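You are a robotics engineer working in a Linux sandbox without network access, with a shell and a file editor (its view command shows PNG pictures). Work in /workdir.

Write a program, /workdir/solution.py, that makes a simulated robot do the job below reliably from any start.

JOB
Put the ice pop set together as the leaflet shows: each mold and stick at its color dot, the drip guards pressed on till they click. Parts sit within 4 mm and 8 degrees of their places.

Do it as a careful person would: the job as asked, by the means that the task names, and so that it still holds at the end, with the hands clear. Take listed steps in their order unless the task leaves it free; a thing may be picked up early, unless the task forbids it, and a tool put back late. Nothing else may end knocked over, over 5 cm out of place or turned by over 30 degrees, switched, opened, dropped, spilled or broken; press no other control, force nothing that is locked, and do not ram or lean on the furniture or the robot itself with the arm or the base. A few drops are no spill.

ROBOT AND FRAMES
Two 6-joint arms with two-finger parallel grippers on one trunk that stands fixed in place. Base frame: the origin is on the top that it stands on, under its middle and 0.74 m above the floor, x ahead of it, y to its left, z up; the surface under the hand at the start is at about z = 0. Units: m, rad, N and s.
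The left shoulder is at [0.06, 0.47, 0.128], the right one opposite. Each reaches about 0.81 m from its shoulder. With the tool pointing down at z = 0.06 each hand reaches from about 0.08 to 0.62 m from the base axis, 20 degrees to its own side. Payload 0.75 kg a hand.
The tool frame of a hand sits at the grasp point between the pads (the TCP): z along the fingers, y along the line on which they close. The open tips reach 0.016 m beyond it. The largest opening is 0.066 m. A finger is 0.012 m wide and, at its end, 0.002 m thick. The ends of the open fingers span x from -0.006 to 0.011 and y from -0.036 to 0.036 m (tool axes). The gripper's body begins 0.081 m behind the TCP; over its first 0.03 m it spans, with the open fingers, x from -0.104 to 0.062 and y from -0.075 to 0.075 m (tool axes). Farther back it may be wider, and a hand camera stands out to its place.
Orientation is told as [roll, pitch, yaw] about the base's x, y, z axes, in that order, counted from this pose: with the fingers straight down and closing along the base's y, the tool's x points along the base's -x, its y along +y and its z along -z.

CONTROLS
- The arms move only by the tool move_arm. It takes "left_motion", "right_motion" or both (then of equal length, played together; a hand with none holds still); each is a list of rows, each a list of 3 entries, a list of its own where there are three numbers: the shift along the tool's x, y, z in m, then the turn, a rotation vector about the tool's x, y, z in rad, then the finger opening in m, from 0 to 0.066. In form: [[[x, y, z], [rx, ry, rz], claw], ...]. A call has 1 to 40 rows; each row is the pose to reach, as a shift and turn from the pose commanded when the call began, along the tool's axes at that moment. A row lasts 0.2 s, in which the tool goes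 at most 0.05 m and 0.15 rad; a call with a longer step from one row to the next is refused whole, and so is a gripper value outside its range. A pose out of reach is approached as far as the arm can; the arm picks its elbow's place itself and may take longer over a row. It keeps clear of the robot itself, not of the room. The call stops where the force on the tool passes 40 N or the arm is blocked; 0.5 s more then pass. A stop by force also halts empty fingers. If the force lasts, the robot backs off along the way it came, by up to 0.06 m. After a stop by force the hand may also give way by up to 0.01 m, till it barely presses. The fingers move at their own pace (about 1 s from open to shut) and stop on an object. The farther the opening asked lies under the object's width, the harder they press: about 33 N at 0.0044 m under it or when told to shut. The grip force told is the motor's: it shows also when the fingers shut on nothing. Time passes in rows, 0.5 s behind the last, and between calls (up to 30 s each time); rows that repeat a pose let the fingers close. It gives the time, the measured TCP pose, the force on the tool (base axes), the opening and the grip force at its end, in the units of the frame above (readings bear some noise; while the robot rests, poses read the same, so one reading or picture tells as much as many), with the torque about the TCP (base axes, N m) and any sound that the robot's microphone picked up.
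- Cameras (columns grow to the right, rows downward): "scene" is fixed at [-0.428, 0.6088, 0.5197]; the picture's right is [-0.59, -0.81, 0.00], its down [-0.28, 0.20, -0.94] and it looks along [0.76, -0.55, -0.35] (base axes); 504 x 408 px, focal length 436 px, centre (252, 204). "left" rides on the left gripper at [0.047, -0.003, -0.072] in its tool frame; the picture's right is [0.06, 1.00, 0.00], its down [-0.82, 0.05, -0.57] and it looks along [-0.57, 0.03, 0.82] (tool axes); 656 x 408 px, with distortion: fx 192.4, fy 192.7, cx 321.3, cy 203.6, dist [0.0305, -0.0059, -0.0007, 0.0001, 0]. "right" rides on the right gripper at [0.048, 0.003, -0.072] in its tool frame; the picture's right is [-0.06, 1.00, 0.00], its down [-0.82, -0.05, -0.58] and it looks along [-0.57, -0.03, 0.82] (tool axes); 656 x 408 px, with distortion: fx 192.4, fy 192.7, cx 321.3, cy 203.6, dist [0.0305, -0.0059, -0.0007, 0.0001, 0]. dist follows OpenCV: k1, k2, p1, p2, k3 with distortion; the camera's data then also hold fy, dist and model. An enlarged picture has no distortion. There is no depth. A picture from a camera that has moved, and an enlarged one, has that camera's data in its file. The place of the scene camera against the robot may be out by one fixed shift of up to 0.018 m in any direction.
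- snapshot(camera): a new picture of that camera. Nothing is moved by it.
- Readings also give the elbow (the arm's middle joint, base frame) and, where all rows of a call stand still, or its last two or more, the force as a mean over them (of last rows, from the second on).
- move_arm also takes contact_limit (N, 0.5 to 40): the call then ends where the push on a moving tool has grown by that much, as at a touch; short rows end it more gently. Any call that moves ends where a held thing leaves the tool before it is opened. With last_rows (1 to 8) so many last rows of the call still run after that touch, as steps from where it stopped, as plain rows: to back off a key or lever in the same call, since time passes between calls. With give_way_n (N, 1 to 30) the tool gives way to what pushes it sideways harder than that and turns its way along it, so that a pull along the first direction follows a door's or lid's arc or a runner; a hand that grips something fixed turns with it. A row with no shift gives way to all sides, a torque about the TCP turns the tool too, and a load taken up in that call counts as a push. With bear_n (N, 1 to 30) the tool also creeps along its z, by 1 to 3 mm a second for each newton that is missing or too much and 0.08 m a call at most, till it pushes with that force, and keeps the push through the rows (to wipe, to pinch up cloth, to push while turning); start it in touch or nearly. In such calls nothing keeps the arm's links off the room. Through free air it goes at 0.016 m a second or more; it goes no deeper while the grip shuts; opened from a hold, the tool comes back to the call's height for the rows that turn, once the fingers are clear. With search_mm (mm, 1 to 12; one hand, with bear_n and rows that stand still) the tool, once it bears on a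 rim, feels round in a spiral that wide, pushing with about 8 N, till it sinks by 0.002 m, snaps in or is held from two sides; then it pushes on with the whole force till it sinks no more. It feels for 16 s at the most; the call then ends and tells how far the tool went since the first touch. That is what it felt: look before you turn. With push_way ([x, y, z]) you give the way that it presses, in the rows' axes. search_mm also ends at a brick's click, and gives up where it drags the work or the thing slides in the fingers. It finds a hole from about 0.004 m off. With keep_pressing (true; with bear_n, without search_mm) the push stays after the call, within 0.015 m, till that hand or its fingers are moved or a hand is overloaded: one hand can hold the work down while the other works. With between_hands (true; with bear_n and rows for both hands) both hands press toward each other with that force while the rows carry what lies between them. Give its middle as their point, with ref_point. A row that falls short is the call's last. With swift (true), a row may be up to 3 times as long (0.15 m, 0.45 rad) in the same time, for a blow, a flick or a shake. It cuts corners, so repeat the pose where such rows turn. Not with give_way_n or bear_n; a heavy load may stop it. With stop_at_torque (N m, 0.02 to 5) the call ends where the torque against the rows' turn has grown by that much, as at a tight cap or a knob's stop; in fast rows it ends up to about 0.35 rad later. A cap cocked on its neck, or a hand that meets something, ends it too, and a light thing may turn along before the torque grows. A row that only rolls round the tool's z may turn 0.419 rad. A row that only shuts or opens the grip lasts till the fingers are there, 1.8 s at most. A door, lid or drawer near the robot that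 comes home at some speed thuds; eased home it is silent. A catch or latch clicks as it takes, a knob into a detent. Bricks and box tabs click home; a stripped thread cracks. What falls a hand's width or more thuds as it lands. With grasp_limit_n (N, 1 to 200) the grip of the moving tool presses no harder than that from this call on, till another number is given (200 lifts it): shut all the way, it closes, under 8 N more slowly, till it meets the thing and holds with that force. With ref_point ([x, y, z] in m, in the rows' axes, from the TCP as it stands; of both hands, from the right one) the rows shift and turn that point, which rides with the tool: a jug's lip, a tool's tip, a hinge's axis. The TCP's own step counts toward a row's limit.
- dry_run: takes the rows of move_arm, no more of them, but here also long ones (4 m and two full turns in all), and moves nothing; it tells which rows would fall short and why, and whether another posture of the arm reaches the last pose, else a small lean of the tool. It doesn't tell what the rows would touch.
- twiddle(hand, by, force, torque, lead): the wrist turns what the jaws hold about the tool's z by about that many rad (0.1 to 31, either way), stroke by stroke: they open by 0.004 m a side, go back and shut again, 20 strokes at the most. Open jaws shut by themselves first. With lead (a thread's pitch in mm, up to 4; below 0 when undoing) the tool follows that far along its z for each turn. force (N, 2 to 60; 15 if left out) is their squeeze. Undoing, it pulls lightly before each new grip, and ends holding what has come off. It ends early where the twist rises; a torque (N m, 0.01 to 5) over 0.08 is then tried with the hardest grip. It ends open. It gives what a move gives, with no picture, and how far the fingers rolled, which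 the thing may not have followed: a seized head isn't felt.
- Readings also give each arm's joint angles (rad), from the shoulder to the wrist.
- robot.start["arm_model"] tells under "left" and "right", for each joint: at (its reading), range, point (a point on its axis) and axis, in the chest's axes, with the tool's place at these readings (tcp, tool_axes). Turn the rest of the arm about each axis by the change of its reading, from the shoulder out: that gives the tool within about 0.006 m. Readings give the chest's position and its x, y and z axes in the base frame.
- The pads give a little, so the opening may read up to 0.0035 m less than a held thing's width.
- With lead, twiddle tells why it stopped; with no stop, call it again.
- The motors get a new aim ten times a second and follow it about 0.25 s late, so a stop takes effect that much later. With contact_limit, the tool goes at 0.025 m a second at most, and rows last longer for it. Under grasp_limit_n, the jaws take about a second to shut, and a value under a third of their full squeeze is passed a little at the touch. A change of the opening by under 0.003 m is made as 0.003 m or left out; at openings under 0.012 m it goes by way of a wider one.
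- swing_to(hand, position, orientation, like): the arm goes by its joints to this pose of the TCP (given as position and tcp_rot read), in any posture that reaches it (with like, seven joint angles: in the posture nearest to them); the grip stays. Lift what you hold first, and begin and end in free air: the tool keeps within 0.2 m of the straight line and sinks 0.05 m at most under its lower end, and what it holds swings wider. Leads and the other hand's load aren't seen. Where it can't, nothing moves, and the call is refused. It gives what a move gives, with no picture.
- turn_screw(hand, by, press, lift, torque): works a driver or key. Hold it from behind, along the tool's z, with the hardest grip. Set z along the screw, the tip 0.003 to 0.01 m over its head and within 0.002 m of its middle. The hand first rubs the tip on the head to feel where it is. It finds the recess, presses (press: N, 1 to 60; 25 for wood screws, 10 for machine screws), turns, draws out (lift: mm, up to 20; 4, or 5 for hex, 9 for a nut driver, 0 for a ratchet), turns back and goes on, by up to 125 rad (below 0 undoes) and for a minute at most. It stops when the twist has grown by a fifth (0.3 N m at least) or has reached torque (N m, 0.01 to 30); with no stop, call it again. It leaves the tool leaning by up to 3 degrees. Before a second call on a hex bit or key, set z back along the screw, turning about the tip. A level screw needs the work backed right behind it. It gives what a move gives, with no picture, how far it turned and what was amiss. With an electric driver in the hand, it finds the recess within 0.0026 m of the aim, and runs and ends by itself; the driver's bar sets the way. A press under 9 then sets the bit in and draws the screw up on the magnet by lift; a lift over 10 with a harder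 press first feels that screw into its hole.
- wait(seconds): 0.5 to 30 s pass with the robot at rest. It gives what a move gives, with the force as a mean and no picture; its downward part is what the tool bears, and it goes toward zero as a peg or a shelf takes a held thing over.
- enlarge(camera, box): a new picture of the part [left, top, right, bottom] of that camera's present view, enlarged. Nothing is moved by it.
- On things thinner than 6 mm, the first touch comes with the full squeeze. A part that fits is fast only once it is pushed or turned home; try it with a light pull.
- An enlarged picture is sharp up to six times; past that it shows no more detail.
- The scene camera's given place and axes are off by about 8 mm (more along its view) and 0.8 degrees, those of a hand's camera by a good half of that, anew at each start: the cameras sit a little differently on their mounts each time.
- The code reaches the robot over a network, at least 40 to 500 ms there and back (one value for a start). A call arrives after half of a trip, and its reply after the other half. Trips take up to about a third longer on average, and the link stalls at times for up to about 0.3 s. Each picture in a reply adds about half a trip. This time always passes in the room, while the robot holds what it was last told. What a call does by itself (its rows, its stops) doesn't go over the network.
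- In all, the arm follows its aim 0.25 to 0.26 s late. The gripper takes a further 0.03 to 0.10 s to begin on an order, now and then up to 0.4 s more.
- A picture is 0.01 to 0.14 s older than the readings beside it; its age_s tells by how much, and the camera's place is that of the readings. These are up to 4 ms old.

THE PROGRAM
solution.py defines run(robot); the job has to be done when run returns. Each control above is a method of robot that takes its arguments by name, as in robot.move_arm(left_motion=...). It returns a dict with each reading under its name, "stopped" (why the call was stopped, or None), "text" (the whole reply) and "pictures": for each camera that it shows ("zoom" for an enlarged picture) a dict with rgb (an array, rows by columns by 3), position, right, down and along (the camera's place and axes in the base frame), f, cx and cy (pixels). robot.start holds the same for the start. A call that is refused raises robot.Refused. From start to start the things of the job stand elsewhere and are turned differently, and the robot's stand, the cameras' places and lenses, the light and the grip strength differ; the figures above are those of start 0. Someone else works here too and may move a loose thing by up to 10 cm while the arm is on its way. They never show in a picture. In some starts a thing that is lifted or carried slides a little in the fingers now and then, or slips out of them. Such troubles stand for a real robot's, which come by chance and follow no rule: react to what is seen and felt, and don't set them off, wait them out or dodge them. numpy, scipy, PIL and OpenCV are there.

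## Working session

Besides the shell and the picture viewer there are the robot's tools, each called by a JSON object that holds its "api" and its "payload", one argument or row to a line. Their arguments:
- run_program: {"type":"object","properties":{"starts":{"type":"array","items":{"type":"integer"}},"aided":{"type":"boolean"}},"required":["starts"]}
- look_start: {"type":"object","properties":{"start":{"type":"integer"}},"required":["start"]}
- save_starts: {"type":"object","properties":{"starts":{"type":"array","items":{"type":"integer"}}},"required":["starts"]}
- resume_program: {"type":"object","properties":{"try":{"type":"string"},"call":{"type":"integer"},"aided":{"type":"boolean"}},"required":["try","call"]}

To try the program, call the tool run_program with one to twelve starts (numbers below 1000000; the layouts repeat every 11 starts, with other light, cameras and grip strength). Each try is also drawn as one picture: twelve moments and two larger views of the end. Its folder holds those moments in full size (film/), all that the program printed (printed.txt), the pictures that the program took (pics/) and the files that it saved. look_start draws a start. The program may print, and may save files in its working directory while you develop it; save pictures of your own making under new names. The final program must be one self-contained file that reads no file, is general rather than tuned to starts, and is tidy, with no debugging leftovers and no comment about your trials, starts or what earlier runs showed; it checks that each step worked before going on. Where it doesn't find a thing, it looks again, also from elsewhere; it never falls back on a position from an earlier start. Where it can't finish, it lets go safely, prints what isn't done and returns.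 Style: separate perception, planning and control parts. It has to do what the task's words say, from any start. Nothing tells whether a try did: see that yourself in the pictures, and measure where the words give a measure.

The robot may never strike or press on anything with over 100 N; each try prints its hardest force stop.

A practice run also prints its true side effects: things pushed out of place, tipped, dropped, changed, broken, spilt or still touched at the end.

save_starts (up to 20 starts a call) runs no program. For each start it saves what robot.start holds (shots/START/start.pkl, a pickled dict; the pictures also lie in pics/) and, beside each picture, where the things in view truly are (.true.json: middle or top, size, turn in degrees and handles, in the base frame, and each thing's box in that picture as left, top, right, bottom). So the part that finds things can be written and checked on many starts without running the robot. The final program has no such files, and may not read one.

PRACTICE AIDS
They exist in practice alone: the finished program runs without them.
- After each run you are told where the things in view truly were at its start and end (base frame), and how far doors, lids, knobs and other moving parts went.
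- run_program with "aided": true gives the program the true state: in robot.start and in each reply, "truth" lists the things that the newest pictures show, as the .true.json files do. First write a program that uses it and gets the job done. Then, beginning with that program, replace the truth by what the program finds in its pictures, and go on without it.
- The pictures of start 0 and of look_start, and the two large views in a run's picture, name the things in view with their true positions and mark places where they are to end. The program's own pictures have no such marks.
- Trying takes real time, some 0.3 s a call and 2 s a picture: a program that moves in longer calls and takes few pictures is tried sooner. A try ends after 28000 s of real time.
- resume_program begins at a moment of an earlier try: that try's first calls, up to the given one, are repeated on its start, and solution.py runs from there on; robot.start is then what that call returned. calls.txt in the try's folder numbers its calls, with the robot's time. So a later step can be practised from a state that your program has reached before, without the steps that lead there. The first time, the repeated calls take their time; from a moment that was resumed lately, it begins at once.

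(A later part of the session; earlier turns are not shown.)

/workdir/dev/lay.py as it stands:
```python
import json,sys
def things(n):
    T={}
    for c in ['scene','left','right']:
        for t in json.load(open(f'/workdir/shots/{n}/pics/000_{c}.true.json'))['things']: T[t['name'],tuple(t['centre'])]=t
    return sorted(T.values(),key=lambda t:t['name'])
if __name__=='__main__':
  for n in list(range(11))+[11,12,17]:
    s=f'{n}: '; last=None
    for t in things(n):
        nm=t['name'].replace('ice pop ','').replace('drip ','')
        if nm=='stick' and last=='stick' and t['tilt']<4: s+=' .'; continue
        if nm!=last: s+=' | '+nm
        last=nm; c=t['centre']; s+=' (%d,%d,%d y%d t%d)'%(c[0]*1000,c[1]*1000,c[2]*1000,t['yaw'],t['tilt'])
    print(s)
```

```bash
cd /workdir; cat dev/sim.py dev/trace_hooks.py dev/record.py build.py dev/rl.py; tail -60 dev/o0.txt | cut -c1-200
```

```text
"""offline stand-in: kinematics with play, ray-cast pictures, collision reports. usage: sim.py start [key=value...]"""
import pickle, sys, time, numpy as np, cv2, sol as S
from sol import shift, turn, invert, X, Y, Z, MM, DEG, place_points, length
from lay import things
from scipy.spatial import ConvexHull
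from scipy.spatial.transform import Rotation
np.set_printoptions(precision=3,suppress=True,linewidth=170)
class Refused(Exception): pass
RGB={S.WHITE:(215,215,212),S.RED:(190,35,35),S.ORANGE:(235,120,30),S.GREEN:(60,160,50),S.BLUE:(35,100,200),S.WOOD:(200,155,100),S.DARK:(22,22,22)}
def planes(c): return np.unique(ConvexHull(c).equations.round(6),axis=0)
def bcorners(b): return np.vstack([S.rounded_outline(b.half[0],b.half[1],max(b.radius,1e-4),z,3) for z in(-b.half[2],b.half[2])])
def inrect(p,hx,hy,r): 
    x,y=np.abs(p[:,0])-hx+r,np.abs(p[:,1])-hy+r; return np.hypot(np.maximum(x,0),np.maximum(y,0))<=r
class Sim:
    Refused=Refused
    def __init__(s,n,seed=0,move=0,slip=0,slide=0,jitter=0):
        s.rng=rng=np.random.default_rng(n+1000*seed); s.opt=dict(move=move,slip=slip,slide=slide)
        st=pickle.load(open(f'/workdir/shots/{n%11}/start.pkl','rb')); s.r={k:v for k,v in st.items() if k!='pictures'}; s.start=st
        s.room=shift(-.115,-.18)@turn(Z,41*DEG) if n%11==6 else np.eye(4); T=things(n%11); s.parts=[]; s.fixed=[]; s.dots=[S.RED,S.ORANGE,S.GREEN,S.BLUE]
        if n%11==6: T.append(dict(name='mold board',centre=[-.02,.168,.012],yaw=-49,tilt=0))
        cols={k:list(rng.permutation(s.dots)) for k in('mold','stick')}
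        for t in T:
            nm=t['name'].split()[-1]; c=np.array(t['centre']); P=shift(*c)@turn(Z,t['yaw']*DEG); F=shift(*c[:2])@turn(Z,t['yaw']*DEG)
            if nm=='stand':
                if jitter: P=shift(*rng.normal(0,.01,2))@P@turn(Z,rng.uniform(-.3,.3)+np.pi*rng.integers(2))
                s.stand=S.Part(S.STAND,S.WHITE,P); s.parts.append(s.stand)
            elif nm=='mold': s.parts.append(S.Part(S.MOLD,cols[nm].pop(),P@turn(X if 0.02<c[2]<.024 else Y,t['tilt']*DEG*rng.choice([-1,1]))))
            elif nm=='guard': s.parts.append(S.Part(S.GUARD,S.WHITE,shift(z=.003*(t['tilt']>0))@P@turn(Y,t['tilt']*DEG*rng.choice([-1,1]))))
            elif nm=='stick': s.parts.append(S.Part(S.STICK,cols[nm].pop(),P)); s.fixed.append((S.Block(F@shift(z=.0215),(.013,.013,.0215)),S.WOOD))
            elif nm=='leaflet': s.leaflet=(F,np.array([(x,y,z) for x in(-.21,.21) for y,z in((-.0965,0),(.0965,0),(0,.265))]))
            elif t['name']=='mold board':
                s.fixed+=[(S.Block(F@shift(z=.004),(.085,.105,.004),.01),S.WOOD)]+[(S.Block(F@h,(.0175,.0285,.012)),S.WOOD) for h in S.MOLD_HOLDERS]
            else: s.fixed.append((S.Block(F@shift(z=.004),(.12,.1,.004),.01),S.WOOD))
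        s.fixed+=[(b,S.DARK) for b in S.FIXED_BLOCKS]; s.solids=[(b.pose,bcorners(b),planes(bcorners(b)),c) for b,c in s.fixed]+[(*s.leaflet,planes(s.leaflet[1]),S.WHITE)]
        s.cmd={}; s.q={}; s.cal={}; s.open={}; s.held={}; s.slack={}
        for h in S.SIDES:
            s.cmd[h]=S.make_pose(Rotation.from_euler('xyz',s.r[h+'_tcp_rot']).as_matrix(),s.r[h+'_position'])@S.POINTING_DOWN
            s.q[h]=S.solve_joints(h,s.cmd[h]); s.slack[h]=s.q[h].copy(); s.open[h]=.066; s.held[h]=None
            s.cal[h]=S.Calibration(h,invert(s.cmd[h])@S.camera_pose(st['pictures'][h]),None,rng.normal(0,.8,18)*S.Calibration.SPREAD*np.r_[[1]*12,[.3]*6])
        s.clock=0; s.pics=0; s.calls=0; s.hits={}; s.clicked=set(); s.force={h:0 for h in S.SIDES}; s.moved=0; s.spent=0; s.last=[]
    def say(s,*a): print('   [sim %4.0f]'%s.clock,*a)
    def reply(s,**k):
        for h in S.SIDES:
            q=s.q[h]; T=S.tool_pose(h,q); s.r[h+'_joint angles']=list(np.insert(q*S.JOINT_SIGNS[h],2,0).round(3)); s.r[h+'_position']=list(T[:3,3].round(4)); s.r[h+'_tcp_rot']=list(Rotation.from_matrix((T@S.POINTING_DOWN)[:3,:3]).as_euler('xyz'))
            s.r[h+'_opening']=s.open[h]; s.r[h+'_wrist_force']=[0,0,s.force[h]+4]
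        s.calls+=1; s.clock+=.8; return {**s.r,'text':'','stopped':None,**k}
    def swing_to(s,hand,position,orientation,like):
        s.cmd[hand]=S.make_pose(Rotation.from_euler('xyz',orientation).as_matrix(),position)@S.POINTING_DOWN; s.drive(hand,s.cmd[hand]); return s.reply()
    def drive(s,h,T):
        c=S.solve_joints(h,T)
        if S.joint_room(c)<-.08: return False
        g=S.gravity_load(h,s.q[h]); half=1e-3*(np.array([2.4,8,6,1.7,2.2,3])+np.array([0,1.5,0,0,0,0])*np.abs(g)); c=c-1e-3*(np.array([0,-2,-3,0,1,0])+np.array([0,-3.6,0,-14,-2,0])*g)
        s.slack[h]=np.clip(s.slack[h],c-half,c+half); s.q[h]=s.slack[h]+s.rng.normal(0,2e-4,6); s.force[h]=0; return True
    def tool(s,h): return s.cal[h].tool(s.q[h])
    def hit(s,what,d):
        if d<-.0003 and d<s.hits.get(what,0)-.001: s.say('HIT',what,'%.1f mm'%(d*1000))
        s.hits[what]=min(d,s.hits.get(what,0))
    def collide(s,h):
        T=s.tool(h); sp=S.hand_spheres(s.open[h]); H=place_points(T,sp[:,:3]); held=s.held[h] and s.held[h][0]; sets=[('hand',H)]
        if held: held.pose=T@s.held[h][1]; sets.append(('load',place_points(held.pose,np.vstack([held.shape.filling,held.shape.corners[::4]]))))
        o=[x for x in S.SIDES if x!=h][0]; heard=''
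        for nm,P in sets:
            s.hit(f'{h} {nm} table',P[:,2].min()); s.hit(f'{h} {nm} wall',(.81-place_points(invert(s.room),P)[:,0]).min())
            L=s.solids[-1]; s.hit(f'{h} {nm} leaflet',(place_points(invert(L[0]),P)@L[2][:,:3].T+L[2][:,3]).max(1).min())
            for i,b in enumerate([b for b,c in s.fixed]+S.arm_blocks(s.cal[o],s.q[o])):
                if nm=='load' and length(held.pose[:2,3]-s.held[h][2][:2])<.004: continue
                if length(b.pose[:3,3]-T[:3,3])<.3+length(b.half): s.hit(f'{h} {nm} block{i}',b.distance(P).min())
            for p in s.parts:
                if p is held or length(p.pose[:3,3]-T[:3,3])>.3: continue
                Q=place_points(invert(p.pose),P)
                if nm=='load':
                    if p.shape is S.STAND and held.shape is S.MOLD: Q=Q[~np.any([inrect(Q-(x,S.SLOT_Y,0),.012,.023,.002) for x in S.SLOT_X],0)]
                    if p.shape is S.MOLD: Q=Q[~inrect(Q,.012,.023,.002)]
                    if p.shape is S.GUARD: Q=Q[~(inrect(Q,.0027,.0072,1e-4)|(inrect(Q,.0156,.0266,.004)&(Q[:,2]>.0005)))]
                elif p.shape is S.GUARD and not held and s.open[h]<.015:
                    ins=inrect(Q,.0156,.0266,.004); d=S.TRAY_FLOOR-Q[ins,2].min(initial=1); Q=Q[~ins]
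                    if d>0:
                        J=S.jacobian(h,s.q[h],(S.tool_pose(h,s.q[h])@S.TIPS)[:3,3])[2]; F=d/(J@(J/S.Arm.STIFFNESS)); s.q[h]=s.q[h]+J/S.Arm.STIFFNESS*F; s.force[h]=F
                        if F>22 and p not in s.clicked: s.clicked.add(p); heard='snap'; p.pose=shift(z=-.001)@p.pose
                        return heard
                if len(Q): s.hit(f'{h} {nm} {S.describe(p.shape,p.colour)}',min((Q@pl[:,:3].T+pl[:,3]).max(1).min() for pl in p.shape.planes))
        return heard
    def seat(s,p):
        for x in S.SLOT_X:
            T=s.stand.pose@shift(x,S.SLOT_Y,{S.MOLD:.0395,S.GUARD:.0875,S.STICK:.076}[p.shape])
            if length(T[:2,3]-p.pose[:2,3])<.008 and p.pose[2,2]>.9 and p.pose[2,3]-T[2,3]<.04: return T
    def fall(s,p,scatter):
        for k in range(200):
            axis,ang=S.STEPS[p.shape].rests[s.rng.integers(len(S.STEPS[p.shape].rests))] if p.shape is not S.GUARD else (X,180*s.rng.integers(2))
            P=shift(*(p.pose[:2,3]+s.rng.normal(0,scatter+.0005*k,2)))@turn(Z,s.rng.uniform(0,7))@p.shape.resting(turn(axis,ang*DEG)); C=place_points(P,np.vstack([p.shape.corners,p.shape.filling]))
            if all(b.distance(C).min()>.003 for b in [b for b,c in s.fixed]+[b for o in s.parts if o is not p for b in o.blocks()]) and place_points(invert(s.leaflet[0]),C)[:,1].max()<-.1+(np.abs(place_points(invert(s.leaflet[0]),C)[:,0]).min()>.22): p.pose=P; return
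    def fingers(s,h,want):
        if s.held[h]:
            if want>s.open[h]+.003:
                p=s.held[h][0]; s.held[h]=None; T=s.seat(p); s.open[h]=want
                if T is not None: d=invert(T)@p.pose; s.say('seated',S.describe(p.shape,p.colour),(d[:3,3]*1000).round(1),'tilt %.1f'%np.degrees(np.arccos(min(1,d[2,2])))); p.pose=T@shift(d[0,3],d[1,3])@turn(Z,S.heading_of(d))
                else: low=place_points(p.pose,p.shape.corners)[:,2].min(); s.say('rested',S.describe(p.shape,p.colour),p.pose[:3,3],'low %.1f tilt %.0f'%(low*1000,np.degrees(np.arccos(min(1,p.pose[2,2]))))); p.pose=shift(z=-low)@p.pose
            return
        if want<s.open[h]:
            T=s.tool(h)
            for p in s.parts[0:]:
                if p.shape is S.STAND: continue
                L=invert(T)@p.pose; B=place_points(invert(L),np.stack(S.combinations(np.linspace(-.003,.01,5),np.linspace(-.5,.5,67)*s.open[h],[.008,.012,.015]),-1))
                ins=np.any([(B@pl[:,:3].T+pl[:,3]).max(1)<0 for pl in p.shape.planes],0)
                if ins.any():
                    y=place_points(L,B[ins])[:,1]; w=np.ptp(y)
                    if want<w:
                        k=np.argmax(np.abs(L[1,:3])); a=L[:3,k]*np.sign(L[1,k]); fix=S.from_twist(np.r_[0,0,0,np.cross(a,[0,1,0])]); off=(y.max()+y.min())/2
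                        s.held[h]=(p,S.PAD@fix@shift(0,-off)@invert(S.PAD)@L,p.pose[:3,3].copy()); s.open[h]=w; s.say(h,'grips',S.describe(p.shape,p.colour),p.pose[:3,3],'w %.0f off %.1f lean %.0f'%(w*1000,off*1000,np.degrees(np.arccos(-T[2,2])))); return
        s.open[h]=float(np.clip(want,s.open[h]-.015,s.open[h]+.015)) if s.stepwise else want
    def move_arm(s,**k):
        t0=time.time(); h=[h for h in S.SIDES if h+'_motion' in k][0]; rows=k[h+'_motion']; assert 0<len(rows)<=40; base=s.cmd[h]; out={}; s.stepwise=len(rows)>1
        for r in rows:
            T=base@S.from_twist(r[0]+r[1]); d,a=S.apart(s.cmd[h],T); assert d<=.05 and a<=.15 and 0<=r[2]<=.066,(d,a,r); s.cmd[h]=T; s.clock+=.2
            if not s.drive(h,T): out['text']='short by'; s.say('short'); break
            s.fingers(h,r[2]); out['heard']=s.collide(h) or out.get('heard')
            if s.held[h] and d>.003 and s.held[h][0].pose[2,3]>s.held[h][2][2]+.03:
                p,L,c=s.held[h]
                if s.rng.random()<s.opt['slide'] and s.seat(p) is None: s.held[h]=(p,shift(z=-0)@S.PAD@shift(s.rng.normal(0,.001),0,abs(s.rng.normal(0,.002)))@turn(Y,s.rng.normal(0,.1))@invert(S.PAD)@L,c); s.say('slides')
                if s.rng.random()<s.opt['slip']: s.held[h]=None; s.fall(p,.02); s.open[h]=0; s.say('SLIPS',S.describe(p.shape,p.colour),p.pose[:3,3]); out['stopped']='left the tool'; break
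            if not s.held[h] and s.moved<s.opt['move']:
                for p in s.parts:
                    if p.shape is not S.STAND and length(p.pose[:3,3]-s.tool(h)[:3,3])<.09 and s.seat(p) is None and p.shape is not S.STICK and s.rng.random()<.1: s.moved+=1; s.fall(p,.05); s.say('MOVED',S.describe(p.shape,p.colour),p.pose[:3,3])
        s.spent+=time.time()-t0; return s.reply(**out)
    def enlarge(s,camera,box):
        t0=time.time(); h=camera; k=656/(box[2]-box[0]); f=192.4*k; cx,cy=(321.3-box[0])*k,(203.6-box[1])*k; C=s.cal[h].camera(s.q[h]); o=C[:3,3]
        u,v=np.meshgrid((np.arange(656)+.5-cx)/f,(np.arange(408)+.5-cy)/f); D=(np.stack([u,v,np.ones_like(u)],-1)@C[:3,:3].T).astype(np.float32)
        with np.errstate(all='ignore'):
            depth=np.where(D[...,2]<0,-o[2]/D[...,2],9); R=invert(s.room); P=(o+D*depth[...,None])@R[:3,:3].T+R[:3,3]; top=(np.abs(P[...,0]-.28)<.4)&(np.abs(P[...,1])<.625)
            im=np.where(top[...,None],(135,158,143),(170,150,125)).astype(np.float32); depth=np.where(top,depth,9); im[(P[...,0]>.81)]=(175,168,160)
            fing=[(s.tool(h),c,planes(c),S.DARK,None) for c in(S.finger_corners(s.open[h],g) for g in(-1,1))]
            for T,c,pl,col,sh in [(*x,None) for x in s.solids]+fing+[(p.pose,c,pl,p.colour,(p.shape,i)) for p in s.parts for i,(c,pl) in enumerate(zip(p.shape.pieces,p.shape.planes))]:
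                q=place_points(invert(C)@T,c)
                if q[:,2].max()<.003: continue
                px=f*q[:,:2]/np.maximum(q[:,2:],.003)+(cx,cy); x0,y0=np.clip(px.min(0)-1,0,(656,408)).astype(int); x1,y1=np.clip(px.max(0)+2,0,(656,408)).astype(int)
                if x1<=x0 or y1<=y0: continue
                d=D[y0:y1,x0:x1]@T[:3,:3].astype(np.float32); e=(o-T[:3,3])@T[:3,:3]; den=d@pl[:,:3].T.astype(np.float32); t=-(pl[:,:3]@e+pl[:,3]).astype(np.float32)/den
                tin=np.where(den<0,t,-9); i=tin.argmax(-1); tin=tin.max(-1); m=(tin<np.where(den>0,t,9).min(-1))&(tin>0)&(tin<depth[y0:y1,x0:x1])
                n=pl[i[m],:3]; colr=np.array(RGB[col],float)*(.68+.32*(n@T[:3,:3].T@np.array([.4,.3,.86])))[:,None]; p=e+d[m]*tin[m][:,None]; up=n[:,2]>.99
                if sh and sh[0] is S.STAND:
                    colr*=.85
                    for x,dc in zip(S.SLOT_X,s.dots): colr[up&inrect(p-(x,S.SLOT_Y,0),.012,.023,.0045)]*=.5; colr[up&inrect(p-(x,S.DOT_Y,0),.0078,.0078,.0078)]=RGB[dc]
                if sh and sh[0] is S.MOLD: colr[up&inrect(p,.012,.023,.0035)]*=.4
                if sh==(S.GUARD,0):
                    w=up&inrect(p,.0156,.0266,.0044); p2=p+d[m]*(-.0076/d[m][:,2:]); fl=inrect(p2,.0154,.0265,.0044); colr[w&~fl]*=.7; colr[w&fl]*=.88; colr[w&inrect(p2,.0027,.0072,.0005)]*=.3
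                im[y0:y1,x0:x1][m]=colr; depth[y0:y1,x0:x1][m]=tin[m]
        im=np.clip(cv2.GaussianBlur(im,(0,0),.8)+s.rng.normal(0,1.5,im.shape),0,255).astype(np.uint8); N=S.tool_pose(h,s.q[h])@s.cal[h].mount
        s.pics+=1; s.clock+=2.3; s.last=s.last[-11:]+[im]; s.spent+=time.time()-t0
        return dict(pictures=dict(zoom=dict(rgb=im,f=f,cx=cx,cy=cy,position=N[:3,3],right=N[:3,0],down=N[:3,1],along=N[:3,2])))
    def report(s):
        good=0
        for p in s.parts:
            if p.shape is not S.STAND and s.seat(p) is not None and S.sits(p.pose,s.seat(p),.004,8*DEG):
                i=np.argmin(np.abs(S.SLOT_X-(invert(s.stand.pose)@p.pose)[0,3])); good+=(p in s.clicked) if p.shape is S.GUARD else p.colour==s.dots[i]
        return 'RESULT good %d/12 clock %.0f pics %d calls %d hits %s'%(good,s.clock,s.pics,s.calls,{k:round(v*1000,1) for k,v in s.hits.items() if v<-.0003})
if __name__=='__main__':
    import trace_hooks
    sim=Sim(int(sys.argv[1]),**{a.split('=')[0]:eval(a.split('=')[1]) for a in sys.argv[2:]}); t=time.time(); trace_hooks.install(S,lambda:sim.clock)
    try: S.run(sim)
    finally:
        print(sim.report(),'real %.0f s (sim %.0f)'%(time.time()-t,sim.spent)); from plot import grid
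        grid([cv2.resize(i,None,fx=.55,fy=.55) for i in sim.last],4,'/workdir/pics/sim.png')
def install(S,clock):
    import numpy as np, time
    G=S if isinstance(S,dict) else vars(S)
    def wrap(owner,name,text):
        old=owner[name] if isinstance(owner,dict) else getattr(owner,name)
        def new(*a,**k):
            t=time.time(); r=old(*a,**k); m=text(r,*a,**k)
            if m: print('%4.0f'%clock(),m,'(%.1fs)'%(time.time()-t) if time.time()-t>1.5 and name not in('calibrate','map_table','lower','press') else '',flush=True)
            return r
        if isinstance(owner,dict): owner[name]=new
        else: setattr(owner,name,new)
    mm=lambda v:' '.join('%.0f'%(1000*x) for x in v); mm1=lambda v:' '.join('%.1f'%(1000*x) for x in v)
    tilt=lambda p:np.degrees(np.arccos(np.clip(p[2,2],-1,1)))
    fq=lambda f:'q%.2f f%.2f a%.2f n%.0f'%(f.quality,f.filled,f.agreement,f.support)
    d=G['describe']
    wrap(G['Scout'],'map_table',lambda r,s:'mapped %d views'%len(s.views))
    wrap(G['Finder'],'identify',lambda r,s,sup,spot:'identify %s at %s: %s tilt %.0f %s views %d'%(d(s.shape,s.colour),mm(spot),mm(r.pose[:3,3]),tilt(r.pose),fq(r),len(s.views)))
    wrap(G,'sight_stand',lambda r,*a,**k:'  stand '+fq(r))
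    wrap(G,'calibrate',lambda r,c,s:len(s)%7==0 and '  misfits '+' '.join('%.1f'%x.misfit for x in s))
    wrap(G['Planner'],'next_transfer',lambda r,s,shape:r and 'plan %s slot %d %s w%.0f grasp-tilt %.0f cost %.1f %s'%(d(shape,r.part.colour),r.slot,r.side,r.width*1000,180-tilt(r.grasp),r.cost,'via '+mm(r.rest.pose[:3,3]) if r.rest else ''))
    def change(a,b): t=G['to_twist'](G['invert'](a)@b); return mm1(t[:3])+' deg '+' '.join('%.1f'%x for x in np.degrees(t[3:]))
    wrap(G,'fit_in_hand',lambda r,v,p,pads:'  in hand %s d %s'%(fq(r),change(p.pose,r.pose)))
    wrap(G,'refit',lambda r,p,*a,**k:'  refit %s %s d %s'%(d(p.shape,p.colour),fq(r),change(p.pose,r.pose)))
    wrap(G['Arm'],'press',lambda r,s,m:'  press %s %s force %s'%(s.side,r,s.read('wrist_force')))
    wrap(G['Arm'],'grip',lambda r,s,o:None)
import pickle as _pickle, time as _time, traceback as _tb
class _Recorder:
    def __init__(s,robot):
        s._r=robot; s.start=robot.start; s.Refused=robot.Refused; s.log=[('start',{},s._strip(robot.start))]; s.t0=_time.time(); s.spent=0; s.truth=robot.start.get('truth'); s.notes=[]
    def _strip(s,r):
        r=dict(r); r['pictures']={c:{k:v for k,v in p.items() if k!='rgb'} for c,p in r.get('pictures',{}).items()}; return r
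    def __getattr__(s,name):
        def call(**k):
            t=_time.time()
            try: r=getattr(s._r,name)(**k)
            except s.Refused as e:
                s.log.append((name,k,str(e))); raise
            finally: s.spent+=_time.time()-t
            s.log.append((name,k,s._strip(r)))
            if r.get('truth'): s.truth=r['truth']
            return r
        return call
_run=run
def run(robot):
    global REC
    REC=rec=_Recorder(robot)
    try: _run(rec)
    finally:
        _pickle.dump(rec.log,open('log.pkl','wb'))
        if rec.notes: _pickle.dump(rec.notes,open('notes.pkl','wb'))
        print('calls',len(rec.log),'real %.0f s'%(_time.time()-rec.t0),'in calls %.0f s'%rec.spent)
import glob,sys
parts=[open(f).read().rstrip('\n') for f in sorted(glob.glob('/workdir/src/*.py'))]
text='\n\n\n'.join(parts)+'\n'
open('/workdir/dev/sol.py','w').write(text)
if len(sys.argv)>1 and sys.argv[1]=='final': open('/workdir/solution.py','w').write(text)
elif len(sys.argv)>1:
    extra=''.join(open(f).read()+'\n' for f in sys.argv[1:] if f!='dev')
    open('/workdir/solution.py','w').write(text+'\n\n'+extra+'\n\n'+open('/workdir/dev/record.py').read())
print(len(text.splitlines()),'lines')
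import pickle, numpy as np, cv2, os, glob, sol as S
np.set_printoptions(precision=3,suppress=True,linewidth=170)
def load(run):
    L=pickle.load(open(f'/workdir/runs/{run}/log.pkl','rb'))
    files=sorted((f for f in glob.glob(f'/workdir/runs/{run}/pics/*.png') if not os.path.basename(f).startswith('000_')),key=lambda f:int(os.path.basename(f).split('_')[0])); it=iter(files)
    for i,(n,k,r) in enumerate(L):
        if isinstance(r,dict):
            for c,p in r.get('pictures',{}).items(): p['file']=f'/workdir/runs/{run}/pics/000_{c}.png' if i==0 else next(it)
    return L
def picture(run,L,i,cam=None):
    ps=L[i][2]['pictures']; cam=cam or list(ps)[0]; p=dict(ps[cam])
    p['rgb']=np.ascontiguousarray(cv2.imread(p['file'])[...,::-1]); return p
def pinhole(p):
    if 'dist' not in p: return p
    K=np.array([[p['f'],0,p['cx']-.5],[0,p['fy'],p['cy']-.5],[0,0,1]]); f=p['f']*1.25
    K2=np.array([[f,0,327.5],[0,f,f*1.02-.5],[0,0,1]])
    m=cv2.initUndistortRectifyMap(K,np.array(p['dist']),None,K2,(656,408),cv2.CV_32FC1)
    q={k:v for k,v in p.items() if k not in('dist','fy')}; q.update(rgb=cv2.remap(p['rgb'],*m,cv2.INTER_CUBIC,borderMode=cv2.BORDER_REPLICATE),f=f,cx=328,cy=f*1.02); return q
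from scipy.spatial.transform import Rotation
def readpose(r,h): return S.make_pose(Rotation.from_euler('xyz',r[h+'_tcp_rot']).as_matrix(),r[h+'_position'])@S.POINTING_DOWN
def dataset(run):
    L=load(run); st=L[0][2]; cal={h:S.Calibration(h,S.invert(readpose(st,h))@S.camera_pose(st['pictures'][h])) for h in S.SIDES}; V=[]; last=st; truth={}
    for i,(n,k,r) in enumerate(L):
        if not isinstance(r,dict): continue
        if 'left_position' in r: last=r
        for t in r.get('truth') or []: truth[t['name'],tuple(t['centre'])]=t
        if n in('snapshot','enlarge') and k['camera']!='scene':
            h=k['camera']; v=S.View(pinhole(picture(run,L,i)),cal[h],last[h+'_opening']); v.zoom=n=='enlarge'; v.index=i; v.side=h; V.append(v)
    return cal,V,list(truth.values())
def draw(v,items,scale=1,crop=None,mask=True):
    im=v.rgb.copy()
    if mask:
        c,_=cv2.findContours(v.free,cv2.RETR_LIST,cv2.CHAIN_APPROX_NONE); cv2.drawContours(im,c,-1,(0,255,255),1)
    im=cv2.resize(im,None,fx=scale,fy=scale,interpolation=cv2.INTER_CUBIC); allu=[]
    for sh,T in items:
        tc=S.invert(v.camera)@T; i,o=sh.edges_seen(S.invert(tc)[:3,3]); u=(v.pixels(S.place_points(tc,sh.points[i]))+.5)*scale-.5; allu.append(u)
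        for a in u:
            if np.abs(a).max()<1e4: cv2.circle(im,tuple(np.round(a*16).astype(int)),14,(255,0,255),-1,cv2.LINE_AA,4)
    if crop:
        u=np.vstack(allu); c=((u.min(0)+u.max(0))/2).astype(int); w,h=crop; x=int(np.clip(c[0]-w//2,0,max(0,im.shape[1]-w))); y=int(np.clip(c[1]-h//2,0,max(0,im.shape[0]-h))); im=im[y:y+h,x:x+w]
    return np.ascontiguousarray(im)
def text(im,t): cv2.putText(im,t,(4,14),0,.45,(0,0,0),3); cv2.putText(im,t,(4,14),0,.45,(255,255,0),1); return im
def calibrated_dataset(run):
    cal,V,truth=dataset(run); e=pickle.load(open(f'/workdir/runs/{run}/notes.pkl','rb'))[-1]
    for h in cal: cal[h].adopt(e[h])
    for v in V: v.update()
    return cal,V,truth
LC=np.array([(0,0,0),(40,40,40),(255,0,255),(90,160,130),(170,130,60),(255,255,255),(255,0,0),(255,140,0),(0,255,0),(0,80,255)],np.uint8)
def survey_dataset(run):
    cal,V,truth=dataset(run); e,T=pickle.load(open(f'/workdir/dev/cal_{run}.pkl','rb'))
    for h in cal: cal[h].adopt(e[h])
    for v in V: v.update()
    st=[t for t in truth if t['name']=='ice pop stand'][0]
    return cal,V,truth,T,T@S.invert(S.shift(*st['centre'])@S.turn(2,st['yaw']*S.DEG))
 520   refit green mold q1.00 f0.98 a0.73 n121 d 0.2 -0.3 -0.6 deg -0.0 0.0 0.4 
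   [sim  526] left grips green mold [0.275 0.279 0.053] w 25 off -0.0 lean 0
 539   in hand q1.00 f0.98 a0.72 n52 d -0.0 0.1 0.2 deg 0.1 0.1 0.2 
 539   refit stand q0.93 f0.94 a0.67 n375 d -0.1 0.3 -0.0 deg 0.0 -0.2 0.0 
 555   in hand q0.84 f0.98 a0.72 n42 d -0.3 -0.9 0.3 deg -1.1 0.4 -0.0 
   [sim  555] seated green mold [ 0.1 -0.6  0.3] tilt 0.2
 561   refit green mold q0.96 f0.98 a0.73 n116 d 0.1 0.3 -1.0 deg 0.5 -0.1 -0.0 
 561 plan blue mold slot 3 left w50 grasp-tilt 65 cost 2.8 via 340 50 44 
 568   refit blue mold q0.99 f0.98 a0.74 n112 d 0.5 -0.2 -0.0 deg 0.1 0.3 1.2 
   [sim  574] left grips blue mold [0.472 0.3   0.012] w 48 off 0.0 lean 23
 587   in hand q0.99 f0.98 a0.72 n79 d -0.4 -0.2 0.0 deg -0.1 -0.1 0.0 
 599   in hand q0.99 f0.98 a0.72 n80 d 0.1 0.0 0.1 deg 0.1 -0.8 -0.1 
   [sim  599] rested blue mold [0.341 0.052 0.044] low -0.7 tilt 0
 606   refit blue mold q0.95 f0.98 a0.73 n107 d 0.2 0.0 0.5 deg -0.1 1.1 0.2 
 606 plan blue mold slot 3 left w28 grasp-tilt 0 cost 0.2  
 613   refit blue mold q1.00 f0.98 a0.74 n120 d -0.7 -0.5 -0.7 deg -0.0 -0.6 0.1 
   [sim  619] left grips blue mold [0.341 0.052 0.044] w 25 off -0.0 lean 0
 635   in hand q1.00 f0.98 a0.72 n52 d 0.1 -0.1 0.2 deg -0.0 0.0 0.1 
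 635   refit stand q0.92 f0.93 a0.56 n226 d 0.1 -0.1 0.1 deg 0.1 0.1 0.0 
 649   in hand q0.87 f0.98 a0.72 n43 d -0.3 -0.9 0.4 deg -1.2 0.3 -0.0 
   [sim  649] seated blue mold [-0.1  0.2  0.3] tilt 0.3
 655   refit blue mold q0.96 f0.98 a0.73 n114 d 0.1 0.3 -1.2 deg 0.2 -0.1 0.1 
 655 plan drip guard slot 3 right w36 grasp-tilt 0 cost 0.6  
 666   refit drip guard q0.98 f0.98 a0.77 n200 d 0.3 -0.4 -0.0 deg 0.0 0.0 0.1 
   [sim  672] right grips drip guard [ 0.285 -0.392  0.017] w 35 off -0.4 lean 0
 688   in hand q0.94 f0.98 a0.68 n139 d 0.2 0.0 -0.1 deg -0.1 0.1 0.1 
 688   refit stand q0.93 f0.91 a0.50 n160 d -0.1 0.4 -0.2 deg 0.2 -0.1 -0.0 
 688   refit blue mold q1.00 f0.97 a0.72 n76 d 0.1 0.4 -0.7 deg 0.0 0.0 -0.0 
 702   in hand q0.93 f0.98 a0.56 n137 d 0.0 -0.0 -0.1 deg 0.0 -0.1 0.0 
   [sim  702] seated drip guard [-0.2  0.3 -2. ] tilt 0.6
 708   refit drip guard q0.95 f0.98 a0.59 n193 d -0.0 -0.1 1.9 deg -0.5 0.2 -0.0 
 721   refit stand q0.98 f0.90 a0.38 n117 d 0.1 -0.0 0.1 deg -0.1 -0.0 -0.0 
 721   refit drip guard q0.96 f0.98 a0.66 n132 d -0.0 0.2 -0.0 deg -0.0 0.1 0.1 
 731   press right True force [ 0.     0.    26.038] 
 734 plan drip guard slot 1 right w36 grasp-tilt 0 cost 0.6  
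 740   refit drip guard q0.98 f0.98 a0.77 n200 d 0.2 -0.1 -0.1 deg 0.0 -0.0 -0.0 
   [sim  746] right grips drip guard [ 0.262 -0.239  0.017] w 35 off -0.4 lean 0
 764   in hand q0.94 f0.98 a0.61 n140 d 0.3 0.0 0.1 deg 0.0 0.0 0.1 
 764   refit stand q0.98 f0.89 a0.42 n208 d -0.2 -0.4 0.0 deg 0.1 0.2 -0.0 
 764   refit orange mold q0.99 f0.98 a0.73 n81 d 0.4 0.6 -0.3 deg -0.0 0.0 -0.0 
 778   in hand q0.93 f0.98 a0.49 n138 d 0.0 -0.0 -0.0 deg 0.0 -0.0 0.0 
   [sim  779] seated drip guard [ 0.3  0.2 -1.8] tilt 0.4
 785   refit drip guard q0.95 f0.98 a0.50 n192 d -0.1 -0.1 1.6 deg 0.2 0.1 0.0 
 789   refit stand q0.90 f0.92 a0.61 n312 d 0.1 -0.0 0.1 deg -0.1 -0.0 0.0 
 789   refit drip guard q0.93 f0.97 a0.28 n128 d 0.0 0.1 -0.1 deg -0.0 0.1 -0.1 
 799   press right True force [ 0.     0.    25.935] 
 802 plan drip guard slot 2 right w36 grasp-tilt 0 cost 0.5  
 808   refit drip guard q0.98 f0.98 a0.77 n200 d -0.4 -0.3 -0.2 deg -0.4 0.2 -0.0 
   [sim  814] right grips drip guard [ 0.245 -0.319  0.017] w 35 off 0.0 lean 0
 828   in hand q0.99 f0.98 a0.48 n144 d -0.1 -0.0 -0.2 deg 0.2 -0.0 0.1 
 828   refit stand q0.85 f0.91 a0.48 n182 d 0.2 0.2 0.1 deg 0.2 0.1 0.0 
 828   refit green mold q1.00 f0.98 a0.73 n77 d 0.2 -0.0 -0.4 deg 0.0 0.0 0.0 
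 842   in hand q0.99 f0.98 a0.48 n145 d -0.0 0.0 -0.0 deg 0.0 0.0 0.0 
   [sim  842] seated drip guard [ 0.2 -0.6 -1.5] tilt 1.0
 848   refit drip guard q0.97 f0.98 a0.50 n199 d -0.0 -0.0 1.5 deg 0.6 -0.2 0.0 
 858   refit stand q0.84 f0.92 a0.61 n283 d -0.2 -0.0 -0.2 deg -0.2 -0.1 -0.0 
 858   refit drip guard q0.93 f0.97 a0.28 n129 d -0.2 0.2 -0.0 deg -0.1 0.1 0.0 
 867   press right True force [ 0.     0.    26.124] 
Not done: no drip guard sits at the red dot; no stick sits at the red dot; no stick sits at the orange dot; no stick sits at the green dot; no stick sits at the blue dot; no click was heard at the red
RESULT good 7/12 clock 878 pics 91 calls 241 hits {'left load table': np.float64(-0.7)} real 56 s (sim 15)
```

```bash
cd /workdir/dev; head -n -60 o0.txt | cut -c1-170; python lay.py | head -30
```

```text
 111 mapped 16 views 
 125 identify stand at 219 -60 9: 239 -56 4 tilt 2 q0.98 f0.96 a0.75 n531 views 1 
 125   stand q0.98 f0.96 a0.75 n531 
 125 identify stand at 219 -60 9: 240 -59 -2 tilt 2 q0.95 f0.95 a0.64 n420 views 1 
 125   stand q0.95 f0.95 a0.64 n422 
 130   stand q0.95 f0.96 a0.71 n385 
 136   stand q0.99 f0.95 a0.74 n588 
 141   stand q0.99 f0.95 a0.74 n597 
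 147   stand q0.98 f0.94 a0.69 n421 
 153   stand q0.98 f0.96 a0.74 n526 
 158   stand q0.98 f0.96 a0.75 n549 
 168   stand q0.98 f0.96 a0.75 n538 
 168   misfits 0.2 0.2 0.1 0.2 0.3 0.1 0.2 
 180   stand q0.98 f0.97 a0.69 n391 
 186   stand q0.99 f0.91 a0.67 n455 
 193   stand q0.98 f0.95 a0.71 n482 
 198   stand q0.97 f0.96 a0.75 n535 
 206   stand q0.98 f0.94 a0.73 n532 
 211   stand q0.99 f0.94 a0.72 n514 
 223   stand q0.98 f0.97 a0.76 n535 
 223   misfits 0.3 0.2 0.1 0.2 0.3 0.1 0.2 0.4 0.4 0.2 0.2 0.2 0.1 0.3 
 234 identify red mold at 354 155 68: 352 157 53 tilt 1 q0.84 f0.96 a0.80 n239 views 2 
 245 identify orange mold at 214 190 52: 216 185 52 tilt 3 q0.83 f0.99 a0.86 n227 views 2 
 250 identify green mold at 275 281 52: 275 278 53 tilt 0 q0.95 f0.99 a0.82 n274 views 2 
 261 identify blue mold at 473 299 12: 472 298 12 tilt 88 q0.93 f0.99 a0.78 n263 views 2 
 279 identify red stick at 295 -104 11: 294 -106 17 tilt 94 q0.28 f0.94 a0.51 n42 views 2 
 285 identify red stick at 295 -104 11: 285 -105 8 tilt 93 q0.75 f0.95 a0.57 n3 views 3 
 285 identify orange stick at 293 -88 11: 278 -46 15 tilt 91 q0.46 f0.96 a0.62 n57 views 3 
 285 identify orange stick at 293 -88 11: 278 -46 15 tilt 91 q0.46 f0.96 a0.62 n57 views 3 
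 285 identify orange stick at 273 -52 24: 281 -101 10 tilt 89 q0.45 f0.94 a0.53 n8 views 3 
 285 identify orange stick at 273 -52 24: 281 -101 10 tilt 89 q0.45 f0.94 a0.53 n8 views 3 
 285 identify orange stick at 285 -111 5: 285 -111 5 tilt 0 q0.00 f0.00 a0.00 n0 views 3 
 285 identify green stick at 278 -38 11: 260 -31 9 tilt 89 q0.37 f0.95 a0.56 n7 views 3 
 285 identify green stick at 278 -38 11: 260 -31 9 tilt 89 q0.37 f0.95 a0.56 n7 views 3 
 285 identify green stick at 253 8 24: 250 -35 10 tilt 90 q0.47 f0.92 a0.43 n4 views 2 
 297 identify green stick at 253 8 24: 275 -28 12 tilt 84 q0.32 f0.95 a0.57 n29 views 3 
 297 identify green stick at 255 -20 24: 271 -29 16 tilt 90 q0.18 f0.96 a0.63 n32 views 3 
 297 identify green stick at 255 -20 24: 271 -29 16 tilt 90 q0.18 f0.96 a0.63 n32 views 3 
 297 identify blue stick at 240 30 24: 230 24 8 tilt 89 q0.52 f0.95 a0.57 n3 views 3 
 297 identify blue stick at 240 30 24: 230 24 8 tilt 89 q0.52 f0.95 a0.57 n3 views 3 
 297 identify blue stick at 217 17 5: 226 33 45 tilt 129 q0.14 f0.94 a0.67 n17 views 2 
 302 identify blue stick at 217 17 5: 226 28 39 tilt 130 q0.11 f0.97 a0.68 n22 views 3 
 302 identify blue stick at 209 40 5: 212 43 46 tilt 124 q0.27 f0.96 a0.63 n33 views 2 
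 307 identify blue stick at 209 40 5: 213 41 43 tilt 123 q0.20 f0.89 a0.65 n48 views 3 
 323 identify drip guard at 260 -241 17: 261 -240 18 tilt 0 q0.96 f0.99 a0.87 n397 views 2 
 329 identify drip guard at 246 -313 24: 244 -320 18 tilt 0 q0.94 f0.99 a0.87 n425 views 2 
 329 identify drip guard at 287 -395 24: 284 -393 18 tilt 0 q0.95 f0.99 a0.87 n374 views 2 
 340 identify drip guard at 202 -480 16: 201 -482 17 tilt 35 q0.90 f0.99 a0.84 n358 views 2 
 340 plan red mold slot 0 left w50 grasp-tilt 30 cost 1.3  
 351   refit red mold q0.88 f0.92 a0.68 n132 d -1.7 -0.1 -0.4 deg 0.3 1.2 -0.0 
   [sim  357] left grips red mold [0.352 0.158 0.053] w 48 off 0.0 lean 30
 369   in hand q0.93 f0.98 a0.72 n108 d 0.9 0.1 0.4 deg 0.1 -0.6 -0.0 
 369   refit stand q1.00 f0.89 a0.36 n120 d 0.0 -0.1 -0.2 deg -0.0 0.2 -0.0 
 383   in hand q0.77 f0.98 a0.69 n88 d -8.3 2.0 -5.5 deg 1.4 5.6 -0.4 
Trouble: the red mold does not sit right.
 394   in hand q0.70 f0.98 a0.70 n80 d 0.5 -0.0 0.4 deg 0.1 0.3 -0.4 
 406   in hand q0.71 f0.98 a0.70 n81 d 0.6 -0.1 0.6 deg 0.2 0.6 -0.5 
   [sim  406] rested red mold [ 0.149 -0.082  0.051] low 5.1 tilt 6
 412   refit red mold q0.66 f0.98 a0.73 n99 d 5.0 -1.2 0.6 deg -1.1 -4.3 0.9 
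 412 plan orange mold slot 1 left w50 grasp-tilt 15 cost 1.2  
 418   refit orange mold q0.99 f0.98 a0.73 n143 d 2.1 0.1 0.5 deg 0.3 -3.3 -0.0 
   [sim  424] left grips orange mold [0.216 0.189 0.053] w 48 off -0.0 lean 15
 436   in hand q0.99 f0.98 a0.71 n101 d 0.1 0.1 0.2 deg 0.1 -0.0 0.1 
 436   refit stand q0.97 f0.90 a0.47 n176 d -0.0 0.0 0.3 deg -0.1 -0.3 0.1 
 450   in hand q0.80 f0.91 a0.66 n82 d 0.0 0.0 -0.0 deg -0.0 -0.1 0.0 
   [sim  451] seated orange mold [0.4 0.2 0. ] tilt 0.1
 457   refit orange mold q0.87 f0.94 a0.68 n121 d -0.1 -0.0 -0.4 deg 0.1 0.1 0.0 
 457 plan red mold slot 0 right w28 grasp-tilt 0 cost 0.2  
 470   refit red mold q1.00 f0.98 a0.74 n118 d 2.1 -0.2 -0.9 deg -0.5 -2.0 0.5 
   [sim  476] right grips red mold [ 0.149 -0.082  0.046] w 25 off 0.0 lean 6
 489   in hand q1.00 f0.98 a0.72 n65 d 0.0 -0.1 0.6 deg 0.0 -0.0 0.1 
 489   refit stand q0.93 f0.91 a0.59 n267 d 0.1 -0.3 -0.1 deg 0.2 0.2 -0.1 
 503   in hand q0.91 f0.98 a0.72 n59 d -0.0 0.1 -0.0 deg 0.2 -0.0 0.0 
   [sim  503] seated red mold [-0.1  0.1  0.3] tilt 0.2
 510   refit red mold q0.98 f0.97 a0.70 n115 d 0.1 0.3 -0.8 deg 0.4 0.0 0.0 
 510 plan green mold slot 2 left w28 grasp-tilt 0 cost 0.4  
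0:  | guard (262,-239,17 y-179 t0) (245,-319,17 y-90 t0) (285,-392,17 y-124 t0) (201,-481,13 y-109 t35) | mold (472,300,12 y-170 t88) (216,189,53 y94 t0) (352,158,53 y-90 t0) (275,279,53 y-139 t0) | stand (239,-45,9 y107 t0) | stick (350,-318,64 y-90 t1) . . . | leaflet (554,-396,133 y-89 t0) | mold board (300,200,12 y-90 t0) | stick board (295,-350,22 y-90 t0)
1:  | guard (252,-253,17 y-91 t0) (251,-315,17 y-91 t0) (250,-377,17 y-91 t0) (215,-460,17 y-64 t0) | mold (367,343,12 y-92 t88) (128,93,12 y-162 t88) (304,122,53 y87 t0) (123,218,12 y12 t88) | stand (220,-49,9 y155 t0) | stick (356,-315,64 y-91 t1) . . . | leaflet (578,-444,133 y-89 t0) | mold board (295,197,12 y-88 t0) | stick board (300,-347,22 y-91 t0)
2:  | guard (305,-218,15 y-174 t18) (262,-313,17 y-92 t0) (217,-388,17 y167 t0) (230,-470,15 y-121 t22) | mold (402,286,53 y-115 t0) (257,151,53 y-86 t0) (361,69,12 y-91 t88) (301,271,53 y-178 t0) | stand (212,-47,9 y18 t0) | stick (367,-316,64 y-92 t1) . . . | leaflet (576,-462,133 y-87 t0) | mold board (305,197,12 y-86 t0) | stick board (311,-346,22 y-92 t0)
3:  | guard (244,-200,17 y-82 t0) (253,-261,17 y-82 t0) (262,-322,17 y-82 t0) (211,-407,12 y-166 t31) | mold (352,292,53 y-90 t0) (203,200,53 y169 t0) (401,183,53 y142 t0) (285,332,53 y71 t0) | stand (226,-1,9 y-164 t0) | stick (357,-245,64 y-82 t1) . . . | leaflet (566,-409,133 y-94 t0) | mold board (300,250,12 y-90 t0) | stick board (307,-285,22 y-82 t0)
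4:  | guard (245,-257,17 y-90 t0) (245,-319,17 y-90 t0) (234,-375,17 y102 t0) (245,-443,17 y-90 t0) | mold (272,276,53 y-153 t0) (238,81,26 y106 t68) (344,153,53 y-82 t0) (192,205,53 y-90 t0) | stand (269,-61,9 y106 t0) | stick (350,-318,64 y-90 t1) . . . | leaflet (570,-455,133 y-87 t0) | mold board (279,221,12 y-76 t0) | stick board (295,-350,22 y-90 t0)
5:  | guard (255,-251,17 y-90 t0) (255,-313,17 y-90 t0) (255,-375,17 y-90 t0) (195,-466,13 y-3 t31) | mold (380,284,53 y110 t0) (197,130,53 y179 t0) (321,42,12 y-86 t88) (234,208,53 y-104 t0) | stand (215,-132,9 y178 t0) | stick (360,-311,64 y-90 t1) . . . | leaflet (548,-417,133 y-95 t0) | mold board (300,200,12 y-90 t0) | stick board (305,-344,22 y-90 t0)
6:  | guard (206,-225,17 y-169 t0) (279,-259,17 y-49 t0) (319,-306,17 y-49 t0) (360,-353,17 y-49 t0) | mold (-118,321,12 y-56 t88) (50,48,23 y46 t88) (126,137,12 y-24 t88) (-137,127,53 y-44 t0) | stand (98,-107,9 y-119 t0) | stick (358,-190,64 y-49 t1) . . . | leaflet (549,-99,133 y-48 t0) | stick board (337,-250,22 y-49 t0)
7:  | guard (261,-240,17 y-94 t0) (223,-310,17 y-89 t0) (194,-377,14 y-35 t19) (283,-448,17 y-86 t0) | mold (268,360,12 y-58 t88) (246,204,53 y65 t0) (356,124,53 y99 t0) (207,270,53 y-45 t0) | stand (214,-45,9 y88 t0) | stick (362,-307,64 y-94 t1) . . . | leaflet (574,-399,133 y-90 t0) | mold board (300,200,12 y-90 t0) | stick board (305,-336,22 y-94 t0)
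8:  | guard (288,-217,12 y95 t27) (244,-322,17 y-86 t0) (248,-383,17 y-86 t0) (222,-450,17 y74 t0) | mold (401,336,12 y71 t88) (204,142,53 y62 t0) (346,37,23 y-14 t88) (268,290,53 y-97 t0) | stand (225,-63,9 y-2 t0) | stick (348,-313,64 y-86 t1) . . . | leaflet (546,-445,133 y-92 t0) | mold board (315,203,12 y-97 t0) | stick board (296,-349,22 y-86 t0)
9:  | guard (194,-250,14 y91 t16) (250,-314,17 y-93 t0) (223,-380,17 y-86 t0) (240,-463,17 y-11 t0) | mold (477,217,23 y-84 t88) (250,117,53 y-89 t0) (358,46,12 y86 t88) (301,362,23 y-3 t88) | stand (216,-113,9 y162 t0) | stick (355,-319,64 y-93 t1) . . . | leaflet (546,-428,133 y-92 t0) | mold board (300,200,12 y-90 t0) | stick board (298,-348,22 y-93 t0)
10:  | guard (206,-253,17 y-90 t0) (244,-329,17 y-90 t0) (244,-391,17 y-90 t0) (200,-463,17 y109 t0) | mold (314,271,53 y-85 t0) (127,190,12 y-10 t88) (325,43,23 y-138 t78) (183,345,12 y101 t88) | stand (215,-88,9 y-143 t0) | stick (349,-328,64 y-90 t1) . . . | leaflet (541,-405,133 y-83 t0) | mold board (300,200,12 y-90 t0) | stick board (294,-360,22 y-90 t0)
11:  | guard (262,-239,17 y-179 t0) (245,-319,17 y-90 t0) (285,-392,17 y-124 t0) (201,-481,13 y-109 t35) | mold (472,300,12 y-170 t88) (216,189,53 y94 t0) (352,158,53 y-90 t0) (275,279,53 y-139 t0) | stand (239,-45,9 y107 t0) | stick (350,-318,64 y-90 t1) . . . | leaflet (554,-396,133 y-89 t0) | mold board (300,200,12 y-90 t0) | stick board (295,-350,22 y-90 t0)
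12:  | guard (252,-253,17 y-91 t0) (251,-315,17 y-91 t0) (250,-377,17 y-91 t0) (215,-460,17 y-64 t0) | mold (367,343,12 y-92 t88) (128,93,12 y-162 t88) (304,122,53 y87 t0) (123,218,12 y12 t88) | stand (220,-49,9 y155 t0) | stick (356,-315,64 y-91 t1) . . . | leaflet (578,-444,133 y-89 t0) | mold board (295,197,12 y-88 t0) | stick board (300,-347,22 y-91 t0)
17:  | guard (206,-225,17 y-169 t0) (279,-259,17 y-49 t0) (319,-306,17 y-49 t0) (360,-353,17 y-49 t0) | mold (-118,321,12 y-56 t88) (50,48,23 y46 t88) (126,137,12 y-24 t88) (-137,127,53 y-44 t0) | stand (98,-107,9 y-119 t0) | stick (358,-190,64 y-49 t1) . . . | leaflet (549,-99,133 y-48 t0) | stick board (337,-250,22 y-49 t0)
```

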